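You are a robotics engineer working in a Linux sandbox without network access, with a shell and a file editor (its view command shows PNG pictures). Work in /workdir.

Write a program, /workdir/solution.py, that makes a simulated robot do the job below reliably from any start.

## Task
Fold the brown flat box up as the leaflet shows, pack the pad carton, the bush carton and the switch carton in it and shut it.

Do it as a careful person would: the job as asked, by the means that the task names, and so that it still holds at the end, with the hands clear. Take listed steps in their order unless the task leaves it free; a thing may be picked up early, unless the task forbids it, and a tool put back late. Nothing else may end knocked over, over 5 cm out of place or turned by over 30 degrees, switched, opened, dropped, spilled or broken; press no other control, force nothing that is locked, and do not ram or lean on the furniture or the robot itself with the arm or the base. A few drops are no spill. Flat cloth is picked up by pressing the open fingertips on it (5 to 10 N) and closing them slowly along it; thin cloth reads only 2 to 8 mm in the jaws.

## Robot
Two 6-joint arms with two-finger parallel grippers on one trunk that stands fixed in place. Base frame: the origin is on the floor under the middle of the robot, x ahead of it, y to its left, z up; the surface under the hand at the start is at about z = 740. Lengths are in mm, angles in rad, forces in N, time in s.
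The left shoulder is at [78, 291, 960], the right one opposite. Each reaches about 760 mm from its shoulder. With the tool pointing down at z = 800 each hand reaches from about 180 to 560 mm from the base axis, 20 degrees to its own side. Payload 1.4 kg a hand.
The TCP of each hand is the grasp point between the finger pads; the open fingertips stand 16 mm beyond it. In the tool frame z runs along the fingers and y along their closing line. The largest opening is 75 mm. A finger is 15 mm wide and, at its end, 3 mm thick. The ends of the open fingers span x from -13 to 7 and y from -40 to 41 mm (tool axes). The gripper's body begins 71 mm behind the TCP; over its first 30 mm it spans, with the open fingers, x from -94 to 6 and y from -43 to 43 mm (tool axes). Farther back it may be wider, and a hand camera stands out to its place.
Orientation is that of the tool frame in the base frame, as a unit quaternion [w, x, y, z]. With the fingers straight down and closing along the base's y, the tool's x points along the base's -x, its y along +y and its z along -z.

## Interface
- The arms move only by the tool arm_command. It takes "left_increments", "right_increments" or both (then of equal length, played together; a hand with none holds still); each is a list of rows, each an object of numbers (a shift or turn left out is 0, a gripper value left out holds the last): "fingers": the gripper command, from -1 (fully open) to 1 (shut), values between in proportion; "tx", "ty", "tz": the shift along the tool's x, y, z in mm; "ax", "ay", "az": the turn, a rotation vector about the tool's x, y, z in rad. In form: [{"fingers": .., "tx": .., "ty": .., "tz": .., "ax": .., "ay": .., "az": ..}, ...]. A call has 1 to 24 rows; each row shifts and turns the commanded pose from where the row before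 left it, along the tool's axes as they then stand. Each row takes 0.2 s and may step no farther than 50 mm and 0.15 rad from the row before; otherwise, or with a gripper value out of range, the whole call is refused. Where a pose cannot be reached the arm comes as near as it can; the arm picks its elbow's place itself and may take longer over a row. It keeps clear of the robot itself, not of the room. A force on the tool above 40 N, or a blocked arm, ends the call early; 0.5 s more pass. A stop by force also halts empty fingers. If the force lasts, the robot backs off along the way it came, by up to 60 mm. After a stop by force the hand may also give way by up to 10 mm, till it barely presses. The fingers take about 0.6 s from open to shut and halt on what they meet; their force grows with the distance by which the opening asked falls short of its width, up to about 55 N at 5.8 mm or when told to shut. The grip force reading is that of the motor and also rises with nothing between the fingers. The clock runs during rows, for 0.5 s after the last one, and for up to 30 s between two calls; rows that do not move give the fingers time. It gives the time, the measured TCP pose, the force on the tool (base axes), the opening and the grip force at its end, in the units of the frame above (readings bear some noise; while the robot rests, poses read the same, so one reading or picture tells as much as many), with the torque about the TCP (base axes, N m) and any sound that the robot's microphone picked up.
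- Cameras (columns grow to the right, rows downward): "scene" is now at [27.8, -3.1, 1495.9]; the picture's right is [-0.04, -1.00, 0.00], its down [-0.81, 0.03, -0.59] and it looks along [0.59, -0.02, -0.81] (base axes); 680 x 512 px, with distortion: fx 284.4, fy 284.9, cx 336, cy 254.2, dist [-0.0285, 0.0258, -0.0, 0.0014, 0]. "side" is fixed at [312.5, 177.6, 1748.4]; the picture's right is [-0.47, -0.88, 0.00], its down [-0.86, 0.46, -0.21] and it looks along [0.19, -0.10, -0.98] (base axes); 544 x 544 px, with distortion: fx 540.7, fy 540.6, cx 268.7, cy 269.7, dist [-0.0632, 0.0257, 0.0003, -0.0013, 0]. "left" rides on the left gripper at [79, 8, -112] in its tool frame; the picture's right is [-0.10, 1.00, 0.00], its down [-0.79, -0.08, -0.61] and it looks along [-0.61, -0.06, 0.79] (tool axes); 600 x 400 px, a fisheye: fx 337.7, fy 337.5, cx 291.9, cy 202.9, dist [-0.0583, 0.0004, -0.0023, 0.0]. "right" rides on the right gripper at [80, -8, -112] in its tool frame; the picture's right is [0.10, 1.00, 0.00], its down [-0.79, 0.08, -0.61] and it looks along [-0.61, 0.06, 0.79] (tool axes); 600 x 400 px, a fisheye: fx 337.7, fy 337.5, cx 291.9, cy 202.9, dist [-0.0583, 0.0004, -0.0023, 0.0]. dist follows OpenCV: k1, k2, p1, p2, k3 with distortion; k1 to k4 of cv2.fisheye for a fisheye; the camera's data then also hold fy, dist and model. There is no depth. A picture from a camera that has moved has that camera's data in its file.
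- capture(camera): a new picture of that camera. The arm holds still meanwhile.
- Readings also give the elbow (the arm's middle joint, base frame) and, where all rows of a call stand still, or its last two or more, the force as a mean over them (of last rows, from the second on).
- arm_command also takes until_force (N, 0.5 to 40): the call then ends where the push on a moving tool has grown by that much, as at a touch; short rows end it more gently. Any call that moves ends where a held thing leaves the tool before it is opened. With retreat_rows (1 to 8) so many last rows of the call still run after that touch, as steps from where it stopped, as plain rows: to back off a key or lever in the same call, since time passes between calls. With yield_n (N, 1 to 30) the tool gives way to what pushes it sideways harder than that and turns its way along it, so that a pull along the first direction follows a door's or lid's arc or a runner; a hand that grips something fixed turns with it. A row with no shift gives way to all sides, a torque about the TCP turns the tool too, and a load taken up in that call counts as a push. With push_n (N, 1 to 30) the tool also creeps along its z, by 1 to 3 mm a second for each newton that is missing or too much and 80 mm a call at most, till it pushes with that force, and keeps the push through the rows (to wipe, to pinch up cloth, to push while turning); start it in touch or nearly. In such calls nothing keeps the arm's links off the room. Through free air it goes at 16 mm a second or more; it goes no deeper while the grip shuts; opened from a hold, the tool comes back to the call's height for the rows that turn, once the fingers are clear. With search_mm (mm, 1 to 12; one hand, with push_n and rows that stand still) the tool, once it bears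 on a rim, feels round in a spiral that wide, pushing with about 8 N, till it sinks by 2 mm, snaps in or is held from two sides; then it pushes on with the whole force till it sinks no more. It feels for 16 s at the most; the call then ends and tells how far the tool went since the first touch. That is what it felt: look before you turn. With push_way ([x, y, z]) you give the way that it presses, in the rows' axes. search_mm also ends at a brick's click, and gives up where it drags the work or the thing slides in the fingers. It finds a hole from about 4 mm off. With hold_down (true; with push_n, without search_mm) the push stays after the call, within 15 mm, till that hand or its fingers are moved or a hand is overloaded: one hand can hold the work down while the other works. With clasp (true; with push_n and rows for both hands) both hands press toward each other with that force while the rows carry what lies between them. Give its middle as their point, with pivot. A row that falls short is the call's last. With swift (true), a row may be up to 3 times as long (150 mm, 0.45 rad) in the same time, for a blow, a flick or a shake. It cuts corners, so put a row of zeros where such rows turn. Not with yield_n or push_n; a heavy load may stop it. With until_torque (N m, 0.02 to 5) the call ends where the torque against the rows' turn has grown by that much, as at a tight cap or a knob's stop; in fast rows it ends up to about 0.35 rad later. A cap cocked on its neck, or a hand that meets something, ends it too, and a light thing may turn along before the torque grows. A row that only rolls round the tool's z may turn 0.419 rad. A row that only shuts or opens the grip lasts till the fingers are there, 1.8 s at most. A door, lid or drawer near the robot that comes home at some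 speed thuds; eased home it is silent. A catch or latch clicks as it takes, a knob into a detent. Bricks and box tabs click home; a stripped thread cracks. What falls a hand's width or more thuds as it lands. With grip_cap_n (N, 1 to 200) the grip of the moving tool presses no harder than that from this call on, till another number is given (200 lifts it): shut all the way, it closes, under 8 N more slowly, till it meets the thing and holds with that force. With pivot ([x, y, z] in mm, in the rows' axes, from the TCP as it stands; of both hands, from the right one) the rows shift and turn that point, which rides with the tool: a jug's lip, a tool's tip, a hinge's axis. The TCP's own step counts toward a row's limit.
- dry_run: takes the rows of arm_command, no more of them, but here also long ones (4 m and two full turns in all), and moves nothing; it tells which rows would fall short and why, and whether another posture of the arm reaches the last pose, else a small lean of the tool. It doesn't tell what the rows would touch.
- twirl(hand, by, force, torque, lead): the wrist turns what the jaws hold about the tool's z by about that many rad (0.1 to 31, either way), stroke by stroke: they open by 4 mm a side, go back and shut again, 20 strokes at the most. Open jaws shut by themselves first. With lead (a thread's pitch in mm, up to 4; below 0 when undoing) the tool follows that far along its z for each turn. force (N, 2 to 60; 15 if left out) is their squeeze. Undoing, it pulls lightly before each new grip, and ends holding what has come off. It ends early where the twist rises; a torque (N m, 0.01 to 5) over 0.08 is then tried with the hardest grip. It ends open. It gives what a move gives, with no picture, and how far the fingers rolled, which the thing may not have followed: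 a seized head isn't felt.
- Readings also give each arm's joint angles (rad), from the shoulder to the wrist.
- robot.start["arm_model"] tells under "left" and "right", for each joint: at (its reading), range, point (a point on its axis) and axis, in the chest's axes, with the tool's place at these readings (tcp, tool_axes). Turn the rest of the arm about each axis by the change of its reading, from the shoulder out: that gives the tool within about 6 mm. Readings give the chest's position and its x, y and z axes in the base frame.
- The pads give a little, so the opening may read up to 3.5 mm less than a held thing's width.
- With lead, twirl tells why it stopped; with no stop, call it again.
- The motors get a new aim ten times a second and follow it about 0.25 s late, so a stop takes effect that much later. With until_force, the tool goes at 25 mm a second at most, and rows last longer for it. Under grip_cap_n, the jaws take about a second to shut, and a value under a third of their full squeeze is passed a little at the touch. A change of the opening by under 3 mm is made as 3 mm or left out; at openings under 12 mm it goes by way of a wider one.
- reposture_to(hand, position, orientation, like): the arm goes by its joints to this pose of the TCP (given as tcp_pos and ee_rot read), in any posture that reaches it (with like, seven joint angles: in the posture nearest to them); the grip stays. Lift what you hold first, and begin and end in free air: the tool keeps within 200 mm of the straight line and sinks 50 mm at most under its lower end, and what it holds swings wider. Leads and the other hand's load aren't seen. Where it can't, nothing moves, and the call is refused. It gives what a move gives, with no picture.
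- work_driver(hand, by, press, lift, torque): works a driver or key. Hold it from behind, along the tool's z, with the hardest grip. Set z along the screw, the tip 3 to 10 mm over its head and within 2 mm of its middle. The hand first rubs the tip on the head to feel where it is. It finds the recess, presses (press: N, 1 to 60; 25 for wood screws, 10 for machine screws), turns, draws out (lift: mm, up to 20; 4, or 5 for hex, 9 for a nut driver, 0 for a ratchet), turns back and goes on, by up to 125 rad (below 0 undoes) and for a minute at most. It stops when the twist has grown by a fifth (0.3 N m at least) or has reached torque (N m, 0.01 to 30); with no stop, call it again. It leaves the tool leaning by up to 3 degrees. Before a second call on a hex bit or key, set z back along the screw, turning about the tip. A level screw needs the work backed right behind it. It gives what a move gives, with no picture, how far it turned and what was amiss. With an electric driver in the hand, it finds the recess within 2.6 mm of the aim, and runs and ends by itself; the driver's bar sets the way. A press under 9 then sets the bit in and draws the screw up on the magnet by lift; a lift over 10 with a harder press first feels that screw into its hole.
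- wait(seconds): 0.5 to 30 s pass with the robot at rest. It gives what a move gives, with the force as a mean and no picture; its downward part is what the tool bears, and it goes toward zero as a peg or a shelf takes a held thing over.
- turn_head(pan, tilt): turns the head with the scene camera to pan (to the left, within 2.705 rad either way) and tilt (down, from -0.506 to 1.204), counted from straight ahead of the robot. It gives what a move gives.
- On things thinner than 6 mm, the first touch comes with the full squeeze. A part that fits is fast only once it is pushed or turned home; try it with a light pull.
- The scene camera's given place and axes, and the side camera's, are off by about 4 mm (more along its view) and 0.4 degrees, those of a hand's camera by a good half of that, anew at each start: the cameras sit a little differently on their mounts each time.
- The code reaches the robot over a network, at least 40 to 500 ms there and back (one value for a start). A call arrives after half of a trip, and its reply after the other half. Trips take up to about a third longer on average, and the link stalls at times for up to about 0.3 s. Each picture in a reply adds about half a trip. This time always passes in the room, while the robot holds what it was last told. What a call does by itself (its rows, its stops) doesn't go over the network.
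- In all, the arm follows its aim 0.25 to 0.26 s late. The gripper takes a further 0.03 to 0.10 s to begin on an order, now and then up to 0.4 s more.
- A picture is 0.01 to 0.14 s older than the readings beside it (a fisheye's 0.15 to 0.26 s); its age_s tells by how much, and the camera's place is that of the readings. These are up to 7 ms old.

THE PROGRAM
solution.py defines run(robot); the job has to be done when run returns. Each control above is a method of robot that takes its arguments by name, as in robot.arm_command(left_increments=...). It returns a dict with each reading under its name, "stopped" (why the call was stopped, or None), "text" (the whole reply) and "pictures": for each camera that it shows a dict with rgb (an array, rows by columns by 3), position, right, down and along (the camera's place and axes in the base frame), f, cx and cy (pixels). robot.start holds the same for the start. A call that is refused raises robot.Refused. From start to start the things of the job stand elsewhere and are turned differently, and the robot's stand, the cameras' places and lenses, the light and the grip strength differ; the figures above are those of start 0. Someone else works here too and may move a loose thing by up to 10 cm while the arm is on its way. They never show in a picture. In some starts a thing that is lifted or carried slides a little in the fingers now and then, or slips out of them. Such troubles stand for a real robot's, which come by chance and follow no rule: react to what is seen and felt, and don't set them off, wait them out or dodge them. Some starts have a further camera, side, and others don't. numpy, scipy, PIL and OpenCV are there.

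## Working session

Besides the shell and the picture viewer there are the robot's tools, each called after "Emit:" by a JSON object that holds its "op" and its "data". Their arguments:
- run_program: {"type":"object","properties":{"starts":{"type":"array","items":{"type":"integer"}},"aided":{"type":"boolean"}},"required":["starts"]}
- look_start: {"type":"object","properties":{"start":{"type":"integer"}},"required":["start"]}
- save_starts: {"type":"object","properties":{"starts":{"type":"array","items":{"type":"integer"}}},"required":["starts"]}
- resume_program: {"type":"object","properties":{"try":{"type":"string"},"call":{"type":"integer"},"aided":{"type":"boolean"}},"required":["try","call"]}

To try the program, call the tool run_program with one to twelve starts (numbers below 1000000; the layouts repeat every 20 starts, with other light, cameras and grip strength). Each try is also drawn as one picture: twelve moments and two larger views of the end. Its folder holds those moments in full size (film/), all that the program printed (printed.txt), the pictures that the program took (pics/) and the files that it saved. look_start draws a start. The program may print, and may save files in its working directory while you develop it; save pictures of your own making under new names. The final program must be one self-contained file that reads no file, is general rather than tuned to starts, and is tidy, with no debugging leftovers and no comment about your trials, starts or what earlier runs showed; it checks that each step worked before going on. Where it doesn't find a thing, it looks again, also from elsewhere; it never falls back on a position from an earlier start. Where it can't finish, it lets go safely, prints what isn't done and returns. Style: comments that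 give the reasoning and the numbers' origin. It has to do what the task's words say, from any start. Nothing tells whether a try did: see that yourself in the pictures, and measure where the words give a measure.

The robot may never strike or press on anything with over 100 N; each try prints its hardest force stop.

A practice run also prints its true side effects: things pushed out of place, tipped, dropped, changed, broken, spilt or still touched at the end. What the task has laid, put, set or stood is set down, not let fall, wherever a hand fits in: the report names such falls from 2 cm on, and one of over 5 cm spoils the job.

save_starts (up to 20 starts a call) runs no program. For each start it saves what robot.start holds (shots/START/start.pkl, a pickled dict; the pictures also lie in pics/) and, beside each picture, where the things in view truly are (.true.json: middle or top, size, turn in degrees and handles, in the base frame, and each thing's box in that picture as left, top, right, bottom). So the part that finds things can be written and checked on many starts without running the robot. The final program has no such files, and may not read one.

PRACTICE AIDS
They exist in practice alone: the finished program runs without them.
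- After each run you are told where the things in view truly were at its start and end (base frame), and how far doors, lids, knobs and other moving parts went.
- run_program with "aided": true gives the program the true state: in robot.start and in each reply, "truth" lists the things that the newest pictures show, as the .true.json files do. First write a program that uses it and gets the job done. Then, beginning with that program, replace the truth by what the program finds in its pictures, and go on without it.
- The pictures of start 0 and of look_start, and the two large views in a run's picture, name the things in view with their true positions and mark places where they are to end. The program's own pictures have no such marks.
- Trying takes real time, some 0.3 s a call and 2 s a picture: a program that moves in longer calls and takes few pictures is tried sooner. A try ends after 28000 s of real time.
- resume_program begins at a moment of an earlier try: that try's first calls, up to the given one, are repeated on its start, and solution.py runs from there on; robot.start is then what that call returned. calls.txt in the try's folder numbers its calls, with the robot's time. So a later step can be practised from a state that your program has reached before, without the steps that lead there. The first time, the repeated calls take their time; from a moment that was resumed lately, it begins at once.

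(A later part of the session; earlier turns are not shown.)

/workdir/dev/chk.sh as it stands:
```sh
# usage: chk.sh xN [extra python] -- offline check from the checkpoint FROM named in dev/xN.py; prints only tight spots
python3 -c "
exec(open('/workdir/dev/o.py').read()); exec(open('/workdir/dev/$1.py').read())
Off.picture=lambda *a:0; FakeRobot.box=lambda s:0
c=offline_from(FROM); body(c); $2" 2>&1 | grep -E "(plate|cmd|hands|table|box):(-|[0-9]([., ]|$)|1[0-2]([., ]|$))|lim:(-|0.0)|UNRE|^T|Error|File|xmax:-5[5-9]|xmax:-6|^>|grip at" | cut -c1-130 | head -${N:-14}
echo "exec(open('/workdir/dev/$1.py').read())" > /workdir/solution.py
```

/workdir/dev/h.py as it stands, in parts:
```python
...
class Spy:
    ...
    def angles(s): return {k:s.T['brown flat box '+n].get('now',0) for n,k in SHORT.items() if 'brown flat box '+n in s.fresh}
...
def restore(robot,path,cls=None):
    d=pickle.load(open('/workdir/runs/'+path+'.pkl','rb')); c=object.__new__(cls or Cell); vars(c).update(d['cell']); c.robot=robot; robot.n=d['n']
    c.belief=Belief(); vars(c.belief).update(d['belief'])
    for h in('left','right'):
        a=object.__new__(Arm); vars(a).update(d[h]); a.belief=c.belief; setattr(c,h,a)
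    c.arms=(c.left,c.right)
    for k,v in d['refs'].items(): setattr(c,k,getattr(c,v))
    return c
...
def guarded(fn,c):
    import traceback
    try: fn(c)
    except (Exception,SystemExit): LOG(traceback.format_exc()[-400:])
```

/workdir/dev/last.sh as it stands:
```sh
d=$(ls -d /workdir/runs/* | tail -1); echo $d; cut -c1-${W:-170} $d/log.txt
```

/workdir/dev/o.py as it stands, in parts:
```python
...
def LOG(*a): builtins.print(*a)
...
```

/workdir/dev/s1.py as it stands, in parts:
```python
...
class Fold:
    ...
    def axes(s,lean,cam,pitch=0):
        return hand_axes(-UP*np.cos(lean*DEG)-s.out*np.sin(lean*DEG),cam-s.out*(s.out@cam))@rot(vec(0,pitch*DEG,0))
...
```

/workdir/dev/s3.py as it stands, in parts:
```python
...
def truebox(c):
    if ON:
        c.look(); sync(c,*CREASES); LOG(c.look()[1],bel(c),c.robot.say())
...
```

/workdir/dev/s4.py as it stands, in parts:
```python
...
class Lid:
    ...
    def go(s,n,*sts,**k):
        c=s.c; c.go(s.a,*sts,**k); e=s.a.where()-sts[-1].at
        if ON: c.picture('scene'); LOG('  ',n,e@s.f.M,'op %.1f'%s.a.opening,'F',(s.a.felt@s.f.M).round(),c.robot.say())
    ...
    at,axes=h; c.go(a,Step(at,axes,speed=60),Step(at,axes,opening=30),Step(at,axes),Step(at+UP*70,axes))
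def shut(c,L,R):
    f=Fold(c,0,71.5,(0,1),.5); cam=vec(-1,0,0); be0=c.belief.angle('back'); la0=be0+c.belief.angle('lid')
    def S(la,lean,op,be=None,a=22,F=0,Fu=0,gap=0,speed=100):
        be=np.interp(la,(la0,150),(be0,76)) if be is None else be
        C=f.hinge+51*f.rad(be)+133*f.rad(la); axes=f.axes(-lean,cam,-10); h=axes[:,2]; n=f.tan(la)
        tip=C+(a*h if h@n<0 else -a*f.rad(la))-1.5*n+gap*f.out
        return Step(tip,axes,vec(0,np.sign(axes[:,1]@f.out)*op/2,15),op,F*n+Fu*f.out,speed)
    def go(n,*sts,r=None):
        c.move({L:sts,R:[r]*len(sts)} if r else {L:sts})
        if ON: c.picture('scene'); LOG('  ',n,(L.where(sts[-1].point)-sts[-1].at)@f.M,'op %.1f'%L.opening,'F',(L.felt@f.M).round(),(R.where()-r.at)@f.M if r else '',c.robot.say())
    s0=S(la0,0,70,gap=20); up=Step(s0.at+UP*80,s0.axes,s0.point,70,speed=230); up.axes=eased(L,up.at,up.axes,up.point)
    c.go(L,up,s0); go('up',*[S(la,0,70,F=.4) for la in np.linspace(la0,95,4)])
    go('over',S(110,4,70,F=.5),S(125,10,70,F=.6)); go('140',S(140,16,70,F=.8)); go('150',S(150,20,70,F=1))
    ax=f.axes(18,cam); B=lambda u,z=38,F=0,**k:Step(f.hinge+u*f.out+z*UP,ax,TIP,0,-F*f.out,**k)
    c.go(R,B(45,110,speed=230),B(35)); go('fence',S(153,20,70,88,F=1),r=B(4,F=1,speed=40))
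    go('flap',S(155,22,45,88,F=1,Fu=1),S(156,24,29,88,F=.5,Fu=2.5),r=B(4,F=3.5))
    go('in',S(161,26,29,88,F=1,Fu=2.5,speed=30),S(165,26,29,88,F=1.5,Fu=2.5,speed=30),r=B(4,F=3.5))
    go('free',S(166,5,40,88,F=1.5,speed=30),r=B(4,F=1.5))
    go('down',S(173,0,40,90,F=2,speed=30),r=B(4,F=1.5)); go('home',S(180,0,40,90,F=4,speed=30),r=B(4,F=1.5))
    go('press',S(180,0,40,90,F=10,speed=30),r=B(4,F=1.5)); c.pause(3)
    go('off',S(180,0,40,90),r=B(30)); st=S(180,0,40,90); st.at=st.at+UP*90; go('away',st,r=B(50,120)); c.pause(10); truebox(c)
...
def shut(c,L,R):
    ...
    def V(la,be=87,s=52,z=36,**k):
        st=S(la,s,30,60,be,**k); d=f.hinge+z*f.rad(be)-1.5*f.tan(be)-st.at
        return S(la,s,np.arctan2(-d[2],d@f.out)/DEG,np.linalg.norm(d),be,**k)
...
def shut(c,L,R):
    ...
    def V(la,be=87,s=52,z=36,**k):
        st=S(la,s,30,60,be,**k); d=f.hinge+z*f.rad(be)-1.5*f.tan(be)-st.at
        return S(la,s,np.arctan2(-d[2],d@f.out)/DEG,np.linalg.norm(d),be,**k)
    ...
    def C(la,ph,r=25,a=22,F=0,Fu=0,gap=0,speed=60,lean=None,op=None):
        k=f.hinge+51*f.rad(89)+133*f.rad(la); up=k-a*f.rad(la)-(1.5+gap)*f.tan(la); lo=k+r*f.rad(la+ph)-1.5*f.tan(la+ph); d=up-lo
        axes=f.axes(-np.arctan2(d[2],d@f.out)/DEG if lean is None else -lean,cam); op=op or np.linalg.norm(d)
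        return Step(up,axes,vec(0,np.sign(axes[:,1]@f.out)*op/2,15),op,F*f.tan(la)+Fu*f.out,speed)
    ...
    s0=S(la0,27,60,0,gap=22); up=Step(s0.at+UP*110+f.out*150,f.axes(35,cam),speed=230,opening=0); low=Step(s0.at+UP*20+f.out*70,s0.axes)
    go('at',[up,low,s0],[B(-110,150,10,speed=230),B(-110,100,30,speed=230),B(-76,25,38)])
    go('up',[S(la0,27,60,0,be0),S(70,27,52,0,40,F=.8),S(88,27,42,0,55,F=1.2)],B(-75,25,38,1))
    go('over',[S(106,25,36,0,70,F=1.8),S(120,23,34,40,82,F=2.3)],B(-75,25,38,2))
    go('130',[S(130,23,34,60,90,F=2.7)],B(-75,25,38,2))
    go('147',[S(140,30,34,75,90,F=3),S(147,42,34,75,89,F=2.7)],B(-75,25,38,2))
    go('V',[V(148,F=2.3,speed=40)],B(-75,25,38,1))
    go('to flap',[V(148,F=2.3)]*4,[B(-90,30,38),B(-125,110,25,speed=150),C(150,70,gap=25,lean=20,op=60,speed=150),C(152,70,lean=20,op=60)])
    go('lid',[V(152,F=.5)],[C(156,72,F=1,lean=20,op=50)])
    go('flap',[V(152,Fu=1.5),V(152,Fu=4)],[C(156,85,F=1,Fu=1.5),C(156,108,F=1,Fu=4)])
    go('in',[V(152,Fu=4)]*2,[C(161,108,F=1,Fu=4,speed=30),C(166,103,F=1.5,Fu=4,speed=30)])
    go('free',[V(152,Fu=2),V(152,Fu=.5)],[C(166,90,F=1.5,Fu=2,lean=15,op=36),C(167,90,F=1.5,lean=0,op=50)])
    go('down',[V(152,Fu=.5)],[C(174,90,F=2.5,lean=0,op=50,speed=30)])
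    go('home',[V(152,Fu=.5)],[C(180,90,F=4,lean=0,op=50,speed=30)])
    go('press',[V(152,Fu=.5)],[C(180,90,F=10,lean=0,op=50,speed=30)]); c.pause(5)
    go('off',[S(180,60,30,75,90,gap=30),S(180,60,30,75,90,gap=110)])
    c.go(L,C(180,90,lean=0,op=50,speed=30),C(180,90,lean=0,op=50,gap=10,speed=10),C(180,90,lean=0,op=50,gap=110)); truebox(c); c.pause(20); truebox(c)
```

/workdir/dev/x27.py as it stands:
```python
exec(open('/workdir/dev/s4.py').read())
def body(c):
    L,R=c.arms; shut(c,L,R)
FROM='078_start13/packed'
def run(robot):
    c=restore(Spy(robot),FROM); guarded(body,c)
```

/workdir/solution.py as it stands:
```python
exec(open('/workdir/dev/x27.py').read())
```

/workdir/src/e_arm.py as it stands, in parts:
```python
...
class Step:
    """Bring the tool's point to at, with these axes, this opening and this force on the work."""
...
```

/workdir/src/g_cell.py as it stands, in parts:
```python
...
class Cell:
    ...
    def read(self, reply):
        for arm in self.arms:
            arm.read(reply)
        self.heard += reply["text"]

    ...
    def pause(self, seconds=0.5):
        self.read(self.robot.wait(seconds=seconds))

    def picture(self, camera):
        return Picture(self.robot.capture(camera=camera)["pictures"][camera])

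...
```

Emit:
{"op": "resume_program", "data": {"try": "078_start13", "call": 314, "aided": true}}

```text
start 13: the program ran to its end; ended at 722 s after 38 calls; force stops 0; side effects: kit box flap is still touched; picture: runs/080_start13/film.png
truly, at the start (base frame, mm): brown flat box middle [374.0, 34.0, 741.0], turned 172.0 degrees; pad carton middle [377.0, 341.0, 748.0], turned -11.0 degrees; brown flat box inside top [374.0, 32.0, 743.0], turned 172.0 degrees; bush carton middle [601.0, -307.0, 750.0], turned 54.0 degrees; switch carton middle [410.0, -372.0, 751.0], turned -56.0 degrees; brown flat box lid flap middle [335.0, -240.0, 741.0], turned to 0.0 degrees (shut 90.0, open 0.0); brown flat box lid middle [348.0, -153.0, 741.0], turned to -0.0 degrees (shut 90.0, open 0.0); brown flat box right side middle [248.0, 52.0, 741.0], turned to 0.0 degrees (shut 90.0, open 0.0); brown flat box right lid wing middle [232.0, -140.0, 741.0], turned to 0.0 degrees (shut 90.0, open 0.0); brown flat box right front ear middle [262.0, 148.0, 741.0], turned to -0.0 degrees (shut 90.0, open 0.0); brown flat box left lid wing middle [462.0, -173.0, 741.0], turned to 0.0 degrees (shut 90.0, open 0.0); brown flat box right back ear middle [235.0, -44.0, 741.0], turned to 0.0 degrees (shut 90.0, open 0.0); brown flat box back wall middle [360.0, -62.0, 741.0], turned to -0.0 degrees (shut 90.0, open 0.0); brown flat box front wall middle [388.0, 130.0, 741.0], turned to -0.0 degrees (shut 90.0, open 0.0); brown flat box wall top middle [392.0, 159.0, 741.0], turned to -0.0 degrees (shut 90.0, open 0.0); brown flat box inner wall middle [396.0, 187.0, 741.0], turned to -0.0 degrees (shut 90.0, open 0.0)
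truly, at the end (base frame, mm): brown flat box middle [366.0, -14.0, 741.0], turned -180.0 degrees; pad carton middle [362.0, -16.0, 751.0], turned -91.0 degrees; brown flat box inside top [367.0, -15.0, 743.0], turned -180.0 degrees; bush carton middle [415.0, -1.0, 753.0], turned 91.0 degrees; switch carton middle [302.0, -25.0, 754.0], turned 90.0 degrees; brown flat box lid flap middle [366.0, 22.0, 891.0], turned to 11.7 degrees (shut 90.0, open 0.0); brown flat box lid middle [367.0, -45.0, 836.0], turned to 58.5 degrees (shut 90.0, open 0.0); brown flat box left lid wing middle [463.0, -29.0, 824.0], turned to 90.8 degrees (shut 90.0, open 0.0); brown flat box wall top middle [366.0, 55.0, 793.0], turned to 85.4 degrees (shut 90.0, open 0.0); brown flat box right lid wing middle [270.0, -31.0, 824.0], turned to 90.1 degrees (shut 90.0, open 0.0); brown flat box back wall middle [367.0, -90.0, 767.0], turned to 79.4 degrees (shut 90.0, open 0.0); brown flat box inner wall middle [366.0, 51.0, 768.0], turned to 93.7 degrees (shut 90.0, open 0.0); brown flat box front wall middle [366.0, 58.0, 767.0], turned to 89.5 degrees (shut 90.0, open 0.0); brown flat box left back ear middle [440.0, -82.0, 767.0], turned to 89.1 degrees (shut 90.0, open 0.0); brown flat box right back ear middle [294.0, -83.0, 767.0], turned to 89.4 degrees (shut 90.0, open 0.0); brown flat box left side middle [468.0, -13.0, 767.0], turned to 90.5 degrees (shut 90.0, open 0.0)
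truly, parts that move: brown flat box lid flap turns from 90 (shut) to 0 (open) degrees: 0 at the start, -11.8 to 113.7 on the way, 11.7 at the end; brown flat box lid turns from 90 (shut) to 0 (open) degrees: -0 at the start, -0 to 91.7 on the way, 58.5 at the end; brown flat box right side turns from 90 (shut) to 0 (open) degrees: 0 at the start, 0 to 90.6 on the way, 90.6 at the end; brown flat box right lid wing turns from 90 (shut) to 0 (open) degrees: 0 at the start, 0 to 90.6 on the way, 90.1 at the end; brown flat box right front ear turns from 90 (shut) to 0 (open) degrees: -0 at the start, -0 to -0 on the way, -0 at the end; brown flat box left lid wing turns from 90 (shut) to 0 (open) degrees: 0 at the start, 0 to 91.6 on the way, 90.8 at the end; brown flat box right back ear turns from 90 (shut) to 0 (open) degrees: 0 at the start, 0 to 91.5 on the way, 89.4 at the end; brown flat box back wall turns from 90 (shut) to 0 (open) degrees: -0 at the start, -0 to 90.5 on the way, 79.4 at the end
```

```bash
cd /workdir; W=200 sh dev/last.sh | tail -n +6
```

```text
   147 [ 4.2 -5.7] op 75.0 F [3. 2.] L [5.7 1.8] [-2.  1.] #324 back=90
   V [  9.  -10.4] op 62.7 F [1. 2.] L [5.8 1.9] [-2.  1.] #326 s+=91
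   to flap [ 7.1 -9. ] op 62.7 F [1. 1.] L [3.9 3.3] [0. 3.] #328 box [368, -7, 741] -180.0 t0 flap=74
   lid [ 4.6 -5.4] op 62.7 F [ 1. -1.] L [5.2 6.2] [-3.  3.] #330 lid=61
   flap [0.  1.5] op 62.7 F [6. 3.] L [6.7 8.5] [-4.  2.] #332 back=87 lid=60 flap=101
   in [-0.2  2. ] op 63.0 F [6. 3.] L [16.1 25.3] [-4.  6.] #334 box [368, -6, 741] -180.0 t0 lid=62 flap=114
   free [2.1 5.1] op 62.7 F [2. 2.] L [24.4 29.1] [-4. 10.] #336 box [369, -7, 741] -180.0 t0 back=83 flap=64 e++=89
   down [1.6 4.6] op 62.7 F [1. 0.] L [15.3 27.9] [-4. 12.] #338 box [368, -7, 741] -179.0 t0 lid=70 flap=45
   home [1.9 3.6] op 63.0 F [1. 0.] L [-6.  2.] [-3.  8.] #340 box [368, -10, 741] -180.0 t0 top=84 inner=95 back=87 lid=92 flap=-11
   press [1.5 0.4] op 63.0 F [3. 2.] L [-6.4  2.5] [-3. 16.] #343 
   off [ 2.2 -3.4] op 75.0 F [ 0. -1.] L [-6.1  2.5] [-2. 14.] #346 
(0, 139) belief [367.7  -4.  180.6] front=90 top=85 inner=94 back=80 lid=59 flap=10 s+=91 w+=90 e++=89 e+-=90 s-=90 w-=91 e-+=89 e--=90 #349 box [366, -14, 741] -180.0 t0 back=80 lid=59 flap=10
(0, 132) belief [367.7  -4.  180.6] front=90 top=85 inner=94 back=79 lid=58 flap=12 s+=91 w+=90 e++=89 e+-=90 s-=90 w-=91 e-+=89 e--=90 #352 
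```

```bash
cd /workdir; ls runs/080*/pics | tail -40 | grep png | tr '\n' ' '; python3 - <<'E'
import glob,numpy as np,cv2
fs=sorted(glob.glob('/workdir/runs/080*/pics/*scene.png'))[-14:-5]
ims=[cv2.resize(cv2.imread(f)[200:330,270:410],None,fx=3.4,fy=3.4,interpolation=cv2.INTER_CUBIC) for f in fs]
ims=[(255*(i/255.)**.7).astype('u1') for i in ims]
for i,f in zip(ims,fs): cv2.putText(i,f[-13:-10],(4,22),0,.8,(0,255,255),2)
cv2.imwrite('/workdir/pics/m.png',np.vstack([np.hstack(ims[k:k+3]) for k in(0,3,6)]))
E
```

```text
368_scene.png 370_scene.png 372_scene.png 374_scene.png 376_scene.png 378_scene.png 380_scene.png 382_scene.png 384_scene.png 386_scene.png 388_scene.png 390_scene.png 392_scene.png 394_scene.png 397_scene.png 400_scene.png 402_scene.png 403_scene.png 405_scene.png 406_scene.png 
```

View /workdir/pics/m.png

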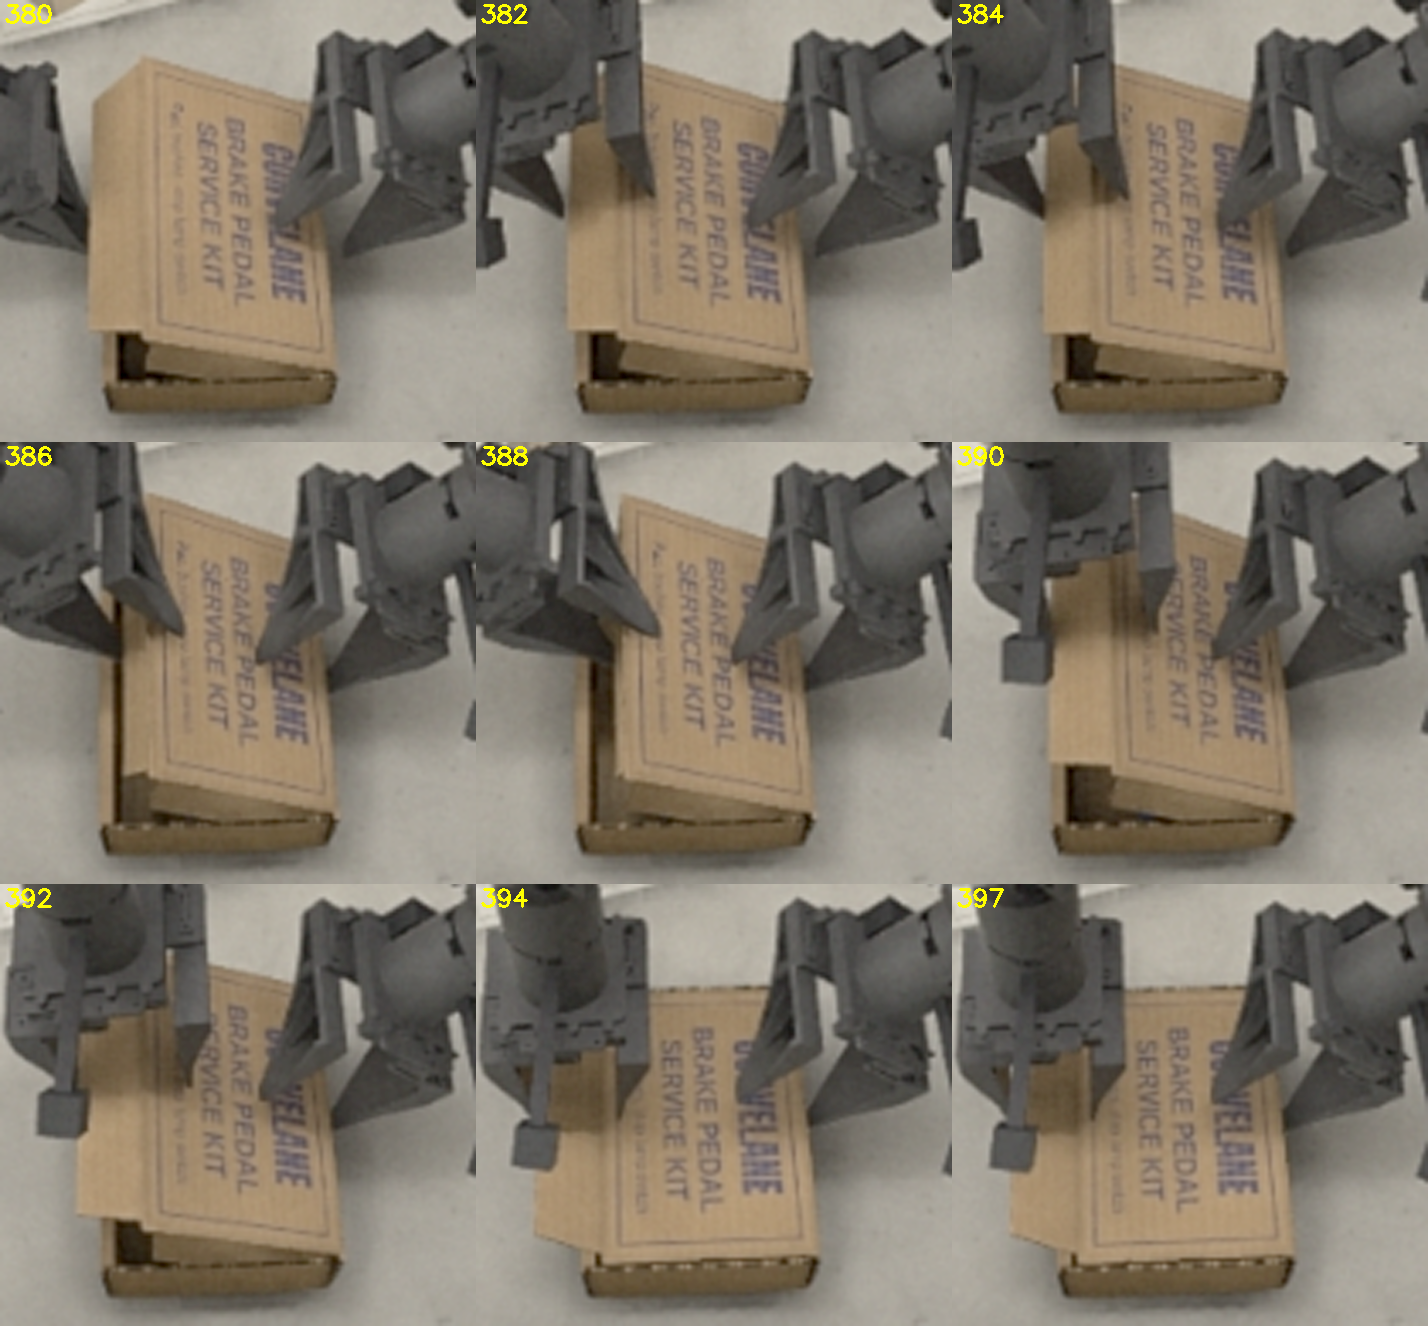

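```bash
cd /workdir; python3 - <<'E'
s=open('dev/s4.py').read()
i=s.rindex('def shut'); body=s[i:]
j=body.index("    go('lid',")
new=body[:j]+'''    def fine(): LOG('      ',' '.join('%s=%.1f'%(nm(k),v) for k,v in c.robot.angles().items() if k not in('front','top','inner')))
    fine()
    for F in(1,2.5,4,6,8,10):
        go('F%.1f'%F,[V(148,Fu=1.5)],[C(154,72,F=F,Fu=1.5,lean=10,op=70)]); fine()
        if ON and F in(1,6): c.picture('right'); c.picture('left')
'''
open('dev/x28.py','w').write("exec(open('/workdir/dev/s4.py').read())\n"+new+'''def body(c):
    L,R=c.arms; shut(c,L,R)
FROM='078_start13/packed'
def run(robot):
    c=restore(Spy(robot),FROM); guarded(body,c)
''')
E
N=1 sh dev/chk.sh x28; ls shots/13/pics
```

```text
   0 shut lim:0.27,r box:9.5,body,lid
000_left.json
000_left.png
000_left.true.json
000_right.json
000_right.png
000_right.true.json
000_scene.json
000_scene.png
000_scene.true.json
000_side.json
000_side.png
000_side.true.json
```

Emit:
{"op": "resume_program", "data": {"try": "078_start13", "call": 314, "aided": true}}

```text
start 13: the program ran to its end; ended at 681 s after 30 calls; force stops 0; side effects: kit box lid is still touched; picture: runs/081_start13/film.png
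truly, at the start (base frame, mm): brown flat box middle [374.0, 34.0, 741.0], turned 172.0 degrees; pad carton middle [377.0, 341.0, 748.0], turned -11.0 degrees; brown flat box inside top [374.0, 32.0, 743.0], turned 172.0 degrees; bush carton middle [601.0, -307.0, 750.0], turned 54.0 degrees; switch carton middle [410.0, -372.0, 751.0], turned -56.0 degrees; brown flat box lid flap middle [335.0, -240.0, 741.0], turned to 0.0 degrees (shut 90.0, open 0.0); brown flat box lid middle [348.0, -153.0, 741.0], turned to -0.0 degrees (shut 90.0, open 0.0); brown flat box right side middle [248.0, 52.0, 741.0], turned to 0.0 degrees (shut 90.0, open 0.0); brown flat box right lid wing middle [232.0, -140.0, 741.0], turned to 0.0 degrees (shut 90.0, open 0.0); brown flat box right front ear middle [262.0, 148.0, 741.0], turned to -0.0 degrees (shut 90.0, open 0.0); brown flat box left lid wing middle [462.0, -173.0, 741.0], turned to 0.0 degrees (shut 90.0, open 0.0); brown flat box right back ear middle [235.0, -44.0, 741.0], turned to 0.0 degrees (shut 90.0, open 0.0); brown flat box back wall middle [360.0, -62.0, 741.0], turned to -0.0 degrees (shut 90.0, open 0.0); brown flat box front wall middle [388.0, 130.0, 741.0], turned to -0.0 degrees (shut 90.0, open 0.0); brown flat box wall top middle [392.0, 159.0, 741.0], turned to -0.0 degrees (shut 90.0, open 0.0); brown flat box inner wall middle [396.0, 187.0, 741.0], turned to -0.0 degrees (shut 90.0, open 0.0)
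truly, at the end (base frame, mm): brown flat box middle [360.0, 15.0, 741.0], turned -176.0 degrees; pad carton middle [355.0, 12.0, 751.0], turned -88.0 degrees; brown flat box inside top [360.0, 14.0, 743.0], turned -176.0 degrees; bush carton middle [407.0, 31.0, 753.0], turned 95.0 degrees; switch carton middle [296.0, -1.0, 754.0], turned 94.0 degrees; brown flat box lid flap middle [355.0, 88.0, 796.0], turned to 63.1 degrees (shut 90.0, open 0.0); brown flat box wall top middle [355.0, 84.0, 793.0], turned to 81.2 degrees (shut 90.0, open 0.0); brown flat box back wall middle [365.0, -56.0, 767.0], turned to 90.5 degrees (shut 90.0, open 0.0); brown flat box inner wall middle [355.0, 80.0, 768.0], turned to 97.9 degrees (shut 90.0, open 0.0); brown flat box front wall middle [355.0, 87.0, 767.0], turned to 89.5 degrees (shut 90.0, open 0.0); brown flat box lid middle [360.0, 10.0, 803.0], turned to 80.5 degrees (shut 90.0, open 0.0); brown flat box right back ear middle [292.0, -57.0, 767.0], turned to 91.5 degrees (shut 90.0, open 0.0); brown flat box left back ear middle [437.0, -48.0, 767.0], turned to 90.1 degrees (shut 90.0, open 0.0); brown flat box left lid wing middle [456.0, 23.0, 784.0], turned to 91.6 degrees (shut 90.0, open 0.0); brown flat box right lid wing middle [263.0, 9.0, 784.0], turned to 90.6 degrees (shut 90.0, open 0.0); brown flat box left side middle [461.0, 22.0, 767.0], turned to 90.5 degrees (shut 90.0, open 0.0)
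truly, parts that move: brown flat box lid flap turns from 90 (shut) to 0 (open) degrees: 0 at the start, 0 to 73.6 on the way, 63.1 at the end; brown flat box lid turns from 90 (shut) to 0 (open) degrees: -0 at the start, -0 to 80.5 on the way, 80.5 at the end; brown flat box right side turns from 90 (shut) to 0 (open) degrees: 0 at the start, 0 to 90.6 on the way, 90.6 at the end; brown flat box right lid wing turns from 90 (shut) to 0 (open) degrees: 0 at the start, 0 to 90.6 on the way, 90.6 at the end; brown flat box right front ear turns from 90 (shut) to 0 (open) degrees: -0 at the start, -0 to -0 on the way, -0 at the end; brown flat box left lid wing turns from 90 (shut) to 0 (open) degrees: 0 at the start, 0 to 91.6 on the way, 91.6 at the end; brown flat box right back ear turns from 90 (shut) to 0 (open) degrees: 0 at the start, 0 to 91.5 on the way, 91.5 at the end; brown flat box back wall turns from 90 (shut) to 0 (open) degrees: -0 at the start, -0 to 90.5 on the way, 90.5 at the end
```

```bash
cd /workdir; W=200 sh dev/last.sh | tail -n +7
```

```text
   V [  9.1 -10.2] op 62.7 F [1. 2.] L [5.5 2. ] [-2.  1.] #326 s+=91
   to flap [ 7.8 -8.9] op 62.7 F [1. 1.] L [4.  3.9] [1. 3.] #328 box [369, -7, 741] -180.0 t0 back=89 lid=60 flap=74
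       back=88.7 lid=60.1 flap=73.6 s+=90.6 w+=90.6 w-=91.6 e++=91.5 e-+=90.1
   F1.0 [ 3.6 -4.5] op 62.7 F [-0. -0.] L [9.  4.4] [-3. -1.] #330 box [369, -6, 741] -180.0 t0 
       back=89.5 lid=59.5 flap=73.5 s+=90.6 w+=90.6 w-=91.6 e++=91.5 e-+=90.1
   F2.5 [ 3.6 -4.5] op 62.7 F [1. 1.] L [ 4.6 -1.7] [1. 1.] #334 back=90 lid=63
       back=90.5 lid=62.7 flap=73.5 s+=90.6 w+=90.6 w-=91.6 e++=91.5 e-+=90.1
   F4.0 [ 3.5 -4.5] op 62.7 F [-0.  0.] L [-1.6 -8.3] [1. 2.] #336 box [367, -4, 741] -179.0 t0 lid=67
       back=90.5 lid=67.2 flap=73.5 s+=90.6 w+=90.6 w-=91.6 e++=91.5 e-+=90.1
   F6.0 [ 3.5 -4.5] op 62.7 F [2. 1.] L [ -9.1 -15.1] [2. 1.] #338 box [365, 0, 741] -178.0 t0 lid=72
       back=90.5 lid=71.7 flap=73.5 s+=90.6 w+=90.6 w-=91.6 e++=91.5 e-+=90.1
   F8.0 [ 3.4 -4.5] op 62.7 F [0. 0.] L [-18.4 -22.2] [2. 2.] #342 box [363, 8, 741] -177.0 t0 lid=76
       back=90.5 lid=76.2 flap=73.5 s+=90.6 w+=90.6 w-=91.6 e++=91.5 e-+=90.1
   F10.0 [ 3.4 -4.5] op 62.7 F [1. 0.] L [-27.6 -29.2] [-1.  1.] #344 box [360, 15, 741] -176.0 t0 lid=80 flap=63
       back=90.5 lid=80.5 flap=63.1 s-=90.5 w+=90.6 w-=91.6 e++=91.5 e-+=90.1
```

```bash
cd /workdir; python3 - <<'E'
s=open('dev/s4.py').read()
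i=s.rindex('def shut'); body=s[i:]
j=body.index("    go('V',")
new=body[:j]+'''    go('V',[V(148,F=1.5,speed=40)],B(-75,25,38,1))
    go('to flap',[V(148,F=1.5)]*4,[B(-90,30,38),B(-125,110,25,speed=150),C(150,70,gap=25,lean=20,op=60,speed=150),C(153,70,F=1.5,lean=20,op=60)])
    K=lambda Fz,Fu,**k:Step(f.hinge+f.rad(90)*51+f.out*1,f.axes(35,cam),vec(0,0,8),18,-Fz*UP-Fu*f.out,**k)
    l=C(154,72,F=2,lean=20,op=55)
    go('corner',[K(0,0,speed=60),K(4,1.5),K(9,2.5)],l)
    go('lid',[K(9,2.5)],[C(158,72,F=2.3,lean=20,op=50)])
    go('flap',[K(9,4),K(9,6)],[C(158,85,F=2.3,Fu=1.5),C(158,106,F=2.3,Fu=3.5)])
    go('in',[K(9,6)]*2,[C(162,106,F=2.3,Fu=3.5,speed=30),C(166,103,F=2.5,Fu=3.5,speed=30)])
    go('free',[K(9,4),K(9,2.5)],[C(166,90,F=2.5,Fu=2,lean=15,op=36),C(167,90,F=2.5,lean=0,op=50)])
    go('down',[K(9,2.5)],[C(174,90,F=3,lean=0,op=50,speed=30)])
    go('home',[K(9,2.5)],[C(180,90,F=4,lean=0,op=50,speed=30)])
    go('press',[K(9,2.5)],[C(180,90,F=10,lean=0,op=50,speed=30)]); c.pause(5)
    st=K(0,0); go('off',[K(0,0),Step(st.at+UP*90+f.out*50,st.axes,st.point)])
    c.go(L,C(180,90,lean=0,op=50,speed=30),C(180,90,lean=0,op=50,gap=10,speed=10),C(180,90,lean=0,op=50,gap=110)); truebox(c); c.pause(20); truebox(c)
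'''
open('dev/s4.py','w').write(s[:i]+new)
E
N=1 sh dev/chk.sh x27
```

```text
   0 shut lim:0.27,r box:9.5,body,lid
```

Emit:
{"op": "resume_program", "data": {"try": "078_start13", "call": 314, "aided": true}}

```text
start 13: the program ran to its end; ended at 721 s after 39 calls; force stops 0; side effects: kit box flap is still touched; picture: runs/082_start13/film.png
truly, at the start (base frame, mm): brown flat box middle [374.0, 34.0, 741.0], turned 172.0 degrees; pad carton middle [377.0, 341.0, 748.0], turned -11.0 degrees; brown flat box inside top [374.0, 32.0, 743.0], turned 172.0 degrees; bush carton middle [601.0, -307.0, 750.0], turned 54.0 degrees; switch carton middle [410.0, -372.0, 751.0], turned -56.0 degrees; brown flat box lid flap middle [335.0, -240.0, 741.0], turned to 0.0 degrees (shut 90.0, open 0.0); brown flat box lid middle [348.0, -153.0, 741.0], turned to -0.0 degrees (shut 90.0, open 0.0); brown flat box right side middle [248.0, 52.0, 741.0], turned to 0.0 degrees (shut 90.0, open 0.0); brown flat box right lid wing middle [232.0, -140.0, 741.0], turned to 0.0 degrees (shut 90.0, open 0.0); brown flat box right front ear middle [262.0, 148.0, 741.0], turned to -0.0 degrees (shut 90.0, open 0.0); brown flat box left lid wing middle [462.0, -173.0, 741.0], turned to 0.0 degrees (shut 90.0, open 0.0); brown flat box right back ear middle [235.0, -44.0, 741.0], turned to 0.0 degrees (shut 90.0, open 0.0); brown flat box back wall middle [360.0, -62.0, 741.0], turned to -0.0 degrees (shut 90.0, open 0.0); brown flat box front wall middle [388.0, 130.0, 741.0], turned to -0.0 degrees (shut 90.0, open 0.0); brown flat box wall top middle [392.0, 159.0, 741.0], turned to -0.0 degrees (shut 90.0, open 0.0); brown flat box inner wall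 middle [396.0, 187.0, 741.0], turned to -0.0 degrees (shut 90.0, open 0.0)
truly, at the end (base frame, mm): brown flat box middle [369.0, -6.0, 741.0], turned -179.0 degrees; pad carton middle [364.0, -9.0, 751.0], turned -91.0 degrees; brown flat box inside top [369.0, -7.0, 743.0], turned -179.0 degrees; bush carton middle [417.0, 7.0, 753.0], turned 91.0 degrees; switch carton middle [305.0, -18.0, 754.0], turned 91.0 degrees; brown flat box lid flap middle [369.0, 18.0, 897.0], turned to 27.9 degrees (shut 90.0, open 0.0); brown flat box lid middle [370.0, -46.0, 840.0], turned to 57.1 degrees (shut 90.0, open 0.0); brown flat box wall top middle [368.0, 63.0, 793.0], turned to 82.8 degrees (shut 90.0, open 0.0); brown flat box back wall middle [370.0, -84.0, 766.0], turned to 74.9 degrees (shut 90.0, open 0.0); brown flat box inner wall middle [368.0, 59.0, 768.0], turned to 96.3 degrees (shut 90.0, open 0.0); brown flat box front wall middle [368.0, 66.0, 767.0], turned to 89.5 degrees (shut 90.0, open 0.0); brown flat box right lid wing middle [273.0, -31.0, 830.0], turned to 90.6 degrees (shut 90.0, open 0.0); brown flat box right back ear middle [297.0, -75.0, 767.0], turned to 89.4 degrees (shut 90.0, open 0.0); brown flat box left back ear middle [443.0, -74.0, 767.0], turned to 88.9 degrees (shut 90.0, open 0.0); brown flat box left lid wing middle [466.0, -29.0, 830.0], turned to 91.6 degrees (shut 90.0, open 0.0); brown flat box right side middle [268.0, -7.0, 767.0], turned to 90.6 degrees (shut 90.0, open 0.0)
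truly, parts that move: brown flat box lid flap turns from 90 (shut) to 0 (open) degrees: 0 at the start, 0 to 72.4 on the way, 27.9 at the end; brown flat box lid turns from 90 (shut) to 0 (open) degrees: -0 at the start, -0 to 90.9 on the way, 57.1 at the end; brown flat box right side turns from 90 (shut) to 0 (open) degrees: 0 at the start, 0 to 90.6 on the way, 90.6 at the end; brown flat box right lid wing turns from 90 (shut) to 0 (open) degrees: 0 at the start, 0 to 90.6 on the way, 90.6 at the end; brown flat box right front ear turns from 90 (shut) to 0 (open) degrees: -0 at the start, -0 to -0 on the way, -0 at the end; brown flat box left lid wing turns from 90 (shut) to 0 (open) degrees: 0 at the start, 0 to 91.6 on the way, 91.6 at the end; brown flat box right back ear turns from 90 (shut) to 0 (open) degrees: 0 at the start, 0 to 91.5 on the way, 89.4 at the end; brown flat box back wall turns from 90 (shut) to 0 (open) degrees: -0 at the start, -0 to 90.5 on the way, 74.9 at the end
```

```bash
cd /workdir; W=200 sh dev/last.sh | tail -n +7
```

```text
   V [ 8.  -8.6] op 62.7 F [1. 2.] L [5.8 1.9] [-2.  0.] #326 s+=91
   to flap [ 6.9 -7.2] op 62.7 F [1. 1.] L [-0.8 -2. ] [-1.  2.] #328 box [369, -7, 741] -180.0 t0 lid=63 flap=72
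   corner [-6.2 -1.2] op 46.2 F [-1.  6.] L [-2.5 -4. ] [-1.  0.] #330 box [369, -7, 741] -179.0 t0 lid=81 flap=63
   lid [-7.8 -0.1] op 35.0 F [ 1. 10.] L [-5.7 -8.9] [1. 0.] #332 back=88 lid=86 flap=48
   flap [-7.5 -0.6] op 33.9 F [3. 9.] L [ 5.3 -5.3] [ 1. -1.] #334 box [369, -6, 741] -179.0 t0 flap=44
   in [-7.1 -1. ] op 32.5 F [3. 9.] L [8.1 6.4] [-0.  4.] #336 lid=88 flap=34 e++=90
   free [-7.2 -0.5] op 31.4 F [ 1. 10.] L [-4.2 -6.1] [-3.  1.] #338 flap=29
   down [-7.4 -0.6] op 31.1 F [ 1. 10.] L [-2.1 -4.6] [-0.  2.] #340 flap=27
   home [-7.1 -0.7] op 30.2 F [1. 9.] L [-1.3  4. ] [1. 7.] #342 lid=90 flap=11
   press [-6.5 -1. ] op 29.7 F [ 0. 10.] L [-1.  4.] [-1. 14.] #344 flap=4
   off [ 2.6 -1.5] op 17.6 F [ 0. -1.] L [-1.   3.9] [-3. 14.] #347 top=83 inner=96
(114, 198) belief [367.5  -4.1 180.6] front=90 top=83 inner=96 back=76 lid=57 flap=28 s+=91 w+=91 e++=90 e+-=90 s-=91 w-=92 e-+=89 e--=90 #350 back=76 lid=57 flap=28
(117, 204) belief [367.2  -4.2 180.8] front=90 top=83 inner=96 back=75 lid=57 flap=28 s+=91 w+=91 e++=89 e+-=90 s-=91 w-=92 e-+=89 e--=90 #353 
```

```bash
cd /workdir; python3 - <<'E'
s=open('dev/s4.py').read()
i=s.rindex('def shut'); body=s[i:]
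j=body.index("    go('V',")
new=body[:j]+'''    go('V',[V(148,z=42,F=1.2,speed=40)],B(-75,25,38,1))
    go('to flap',[V(148,z=42,F=1.2)]*4,[B(-90,30,38),B(-125,110,25,speed=150),C(150,70,gap=25,lean=20,op=60,speed=150),C(153,70,F=1.5,lean=20,op=60)])
    K=lambda Fu:V(148,z=42,Fu=Fu)
    go('lid',[K(1)],[C(158,72,F=1.8,lean=20,op=50)])
    go('flap',[K(2.5),K(4.5)],[C(158,85,F=1.8,Fu=1.5),C(158,106,F=1.8,Fu=3.5)])
    go('in',[K(4.5)]*2,[C(162,106,F=1.8,Fu=3.5,speed=30),C(166,103,F=2,Fu=3.5,speed=30)])
    go('free',[K(2.5),K(1)],[C(166,90,F=2.5,Fu=2,lean=15,op=36),C(167,90,F=2.5,lean=0,op=50)])
    go('down',[K(1)],[C(174,90,F=3,lean=0,op=50,speed=30)])
    go('home',[K(1)],[C(180,90,F=4,lean=0,op=50,speed=30)])
    go('press',[K(1)],[C(180,90,F=10,lean=0,op=50,speed=30)]); c.pause(5)
    st=K(0); go('off',[st,Step(st.at+UP*90+f.out*50,st.axes,st.point)])
    c.go(L,C(180,90,lean=0,op=50,speed=30),C(180,90,lean=0,op=50,gap=10,speed=10),C(180,90,lean=0,op=50,gap=130)); truebox(c); c.pause(20); truebox(c)
'''
open('dev/s4.py','w').write(s[:i]+new)
E
N=1 sh dev/chk.sh x27
```

```text
   0 shut lim:0.27,r box:9.5,body,lid
```

Emit:
{"op": "resume_program", "data": {"try": "078_start13", "call": 314, "aided": true}}

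```text
start 13: the program ran to its end; ended at 719 s after 37 calls; force stops 0; side effects: none; picture: runs/083_start13/film.png
truly, at the start (base frame, mm): brown flat box middle [374.0, 34.0, 741.0], turned 172.0 degrees; pad carton middle [377.0, 341.0, 748.0], turned -11.0 degrees; brown flat box inside top [374.0, 32.0, 743.0], turned 172.0 degrees; bush carton middle [601.0, -307.0, 750.0], turned 54.0 degrees; switch carton middle [410.0, -372.0, 751.0], turned -56.0 degrees; brown flat box lid flap middle [335.0, -240.0, 741.0], turned to 0.0 degrees (shut 90.0, open 0.0); brown flat box lid middle [348.0, -153.0, 741.0], turned to -0.0 degrees (shut 90.0, open 0.0); brown flat box right side middle [248.0, 52.0, 741.0], turned to 0.0 degrees (shut 90.0, open 0.0); brown flat box right lid wing middle [232.0, -140.0, 741.0], turned to 0.0 degrees (shut 90.0, open 0.0); brown flat box right front ear middle [262.0, 148.0, 741.0], turned to -0.0 degrees (shut 90.0, open 0.0); brown flat box left lid wing middle [462.0, -173.0, 741.0], turned to 0.0 degrees (shut 90.0, open 0.0); brown flat box right back ear middle [235.0, -44.0, 741.0], turned to 0.0 degrees (shut 90.0, open 0.0); brown flat box back wall middle [360.0, -62.0, 741.0], turned to -0.0 degrees (shut 90.0, open 0.0); brown flat box front wall middle [388.0, 130.0, 741.0], turned to -0.0 degrees (shut 90.0, open 0.0); brown flat box wall top middle [392.0, 159.0, 741.0], turned to -0.0 degrees (shut 90.0, open 0.0); brown flat box inner wall middle [396.0, 187.0, 741.0], turned to -0.0 degrees (shut 90.0, open 0.0)
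truly, at the end (base frame, mm): brown flat box middle [370.0, 0.0, 741.0], turned -179.0 degrees; pad carton middle [365.0, -3.0, 751.0], turned -90.0 degrees; brown flat box inside top [370.0, -2.0, 743.0], turned -179.0 degrees; bush carton middle [418.0, 13.0, 753.0], turned 92.0 degrees; switch carton middle [305.0, -13.0, 754.0], turned 91.0 degrees; brown flat box back wall middle [371.0, -73.0, 767.0], turned to 87.7 degrees (shut 90.0, open 0.0); brown flat box wall top middle [368.0, 69.0, 793.0], turned to 81.3 degrees (shut 90.0, open 0.0); brown flat box lid middle [370.0, -7.0, 792.0], turned to 92.9 degrees (shut 90.0, open 0.0); brown flat box right back ear middle [298.0, -69.0, 767.0], turned to 91.1 degrees (shut 90.0, open 0.0); brown flat box left back ear middle [444.0, -67.0, 767.0], turned to 90.0 degrees (shut 90.0, open 0.0); brown flat box lid flap middle [368.0, 60.0, 770.0], turned to 86.8 degrees (shut 90.0, open 0.0); brown flat box inner wall middle [368.0, 65.0, 768.0], turned to 97.8 degrees (shut 90.0, open 0.0); brown flat box front wall middle [368.0, 72.0, 767.0], turned to 89.5 degrees (shut 90.0, open 0.0); brown flat box right lid wing middle [273.0, -6.0, 772.0], turned to 90.6 degrees (shut 90.0, open 0.0); brown flat box left lid wing middle [466.0, -2.0, 772.0], turned to 91.6 degrees (shut 90.0, open 0.0); brown flat box right side middle [268.0, -2.0, 767.0], turned to 90.6 degrees (shut 90.0, open 0.0)
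truly, parts that move: brown flat box lid flap turns from 90 (shut) to 0 (open) degrees: 0 at the start, 0 to 117.8 on the way, 86.8 at the end; brown flat box lid turns from 90 (shut) to 0 (open) degrees: -0 at the start, -0 to 92.9 on the way, 92.9 at the end; brown flat box right side turns from 90 (shut) to 0 (open) degrees: 0 at the start, 0 to 90.6 on the way, 90.6 at the end; brown flat box right lid wing turns from 90 (shut) to 0 (open) degrees: 0 at the start, 0 to 90.6 on the way, 90.6 at the end; brown flat box right front ear turns from 90 (shut) to 0 (open) degrees: -0 at the start, -0 to -0 on the way, -0 at the end; brown flat box left lid wing turns from 90 (shut) to 0 (open) degrees: 0 at the start, 0 to 91.6 on the way, 91.6 at the end; brown flat box right back ear turns from 90 (shut) to 0 (open) degrees: 0 at the start, 0 to 91.5 on the way, 91.1 at the end; brown flat box back wall turns from 90 (shut) to 0 (open) degrees: -0 at the start, -0 to 90.5 on the way, 87.7 at the end
```

```bash
cd /workdir; W=200 sh dev/last.sh | tail -n +7
```

```text
   V [ 8.  -7.4] op 58.5 F [3. 2.] L [5.2 1.5] [-2.  2.] #326 box [369, -8, 741] -180.0 t0 s+=91
   to flap [ 6.7 -6.4] op 58.8 F [0. 1.] L [-0.4 -1. ] [1. 2.] #328 box [369, -7, 741] -180.0 t0 lid=63 flap=73
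   lid [ 3.7 -4.1] op 58.8 F [-1.  1.] L [-1.5 -3.6] [1. 3.] #330 box [369, -6, 741] -180.0 t0 lid=69
   flap [-3.6  1.4] op 58.8 F [3. 0.] L [ 3.  -3.2] [-1.  1.] #332 box [369, -5, 741] -179.0 t0 flap=118
   in [-3.7  1.5] op 58.8 F [ 2. -1.] L [ 4.1 -0.2] [-1.  3.] #334 lid=75 flap=112
   free [-2.7  1.5] op 58.8 F [0. 1.] L [ 5.3 -0.6] [0. 1.] #336 box [370, 0, 741] -179.0 t0 flap=97
   down [-2.8  1.5] op 58.8 F [-1.  0.] L [ 3.6 -1.6] [2. 3.] #338 lid=84 flap=94
   home [-2.8  1.5] op 58.8 F [1. 0.] L [ 3.3 -4.7] [1. 4.] #340 lid=92 flap=88
   press [-2.8  1.5] op 58.8 F [0. 0.] L [ 4.1 -3.6] [ 2. 12.] #342 
   off [-0.1 -3.9] op 58.8 F [0. 0.] L [ 4.  -3.7] [ 1. 11.] #345 
(96, 127) belief [367.4  -3.7 180.8] front=93 top=81 inner=98 back=91 lid=93 flap=87 s+=91 w+=91 e++=91 e+-=90 s-=91 w-=92 e-+=90 e--=90 #348 back=88
(98, 143) belief [366.6  -3.3 181.1] front=94 top=81 inner=98 back=90 lid=93 flap=87 s+=91 w+=91 e++=91 e+-=90 s-=90 w-=92 e-+=90 e--=89 #351 
```

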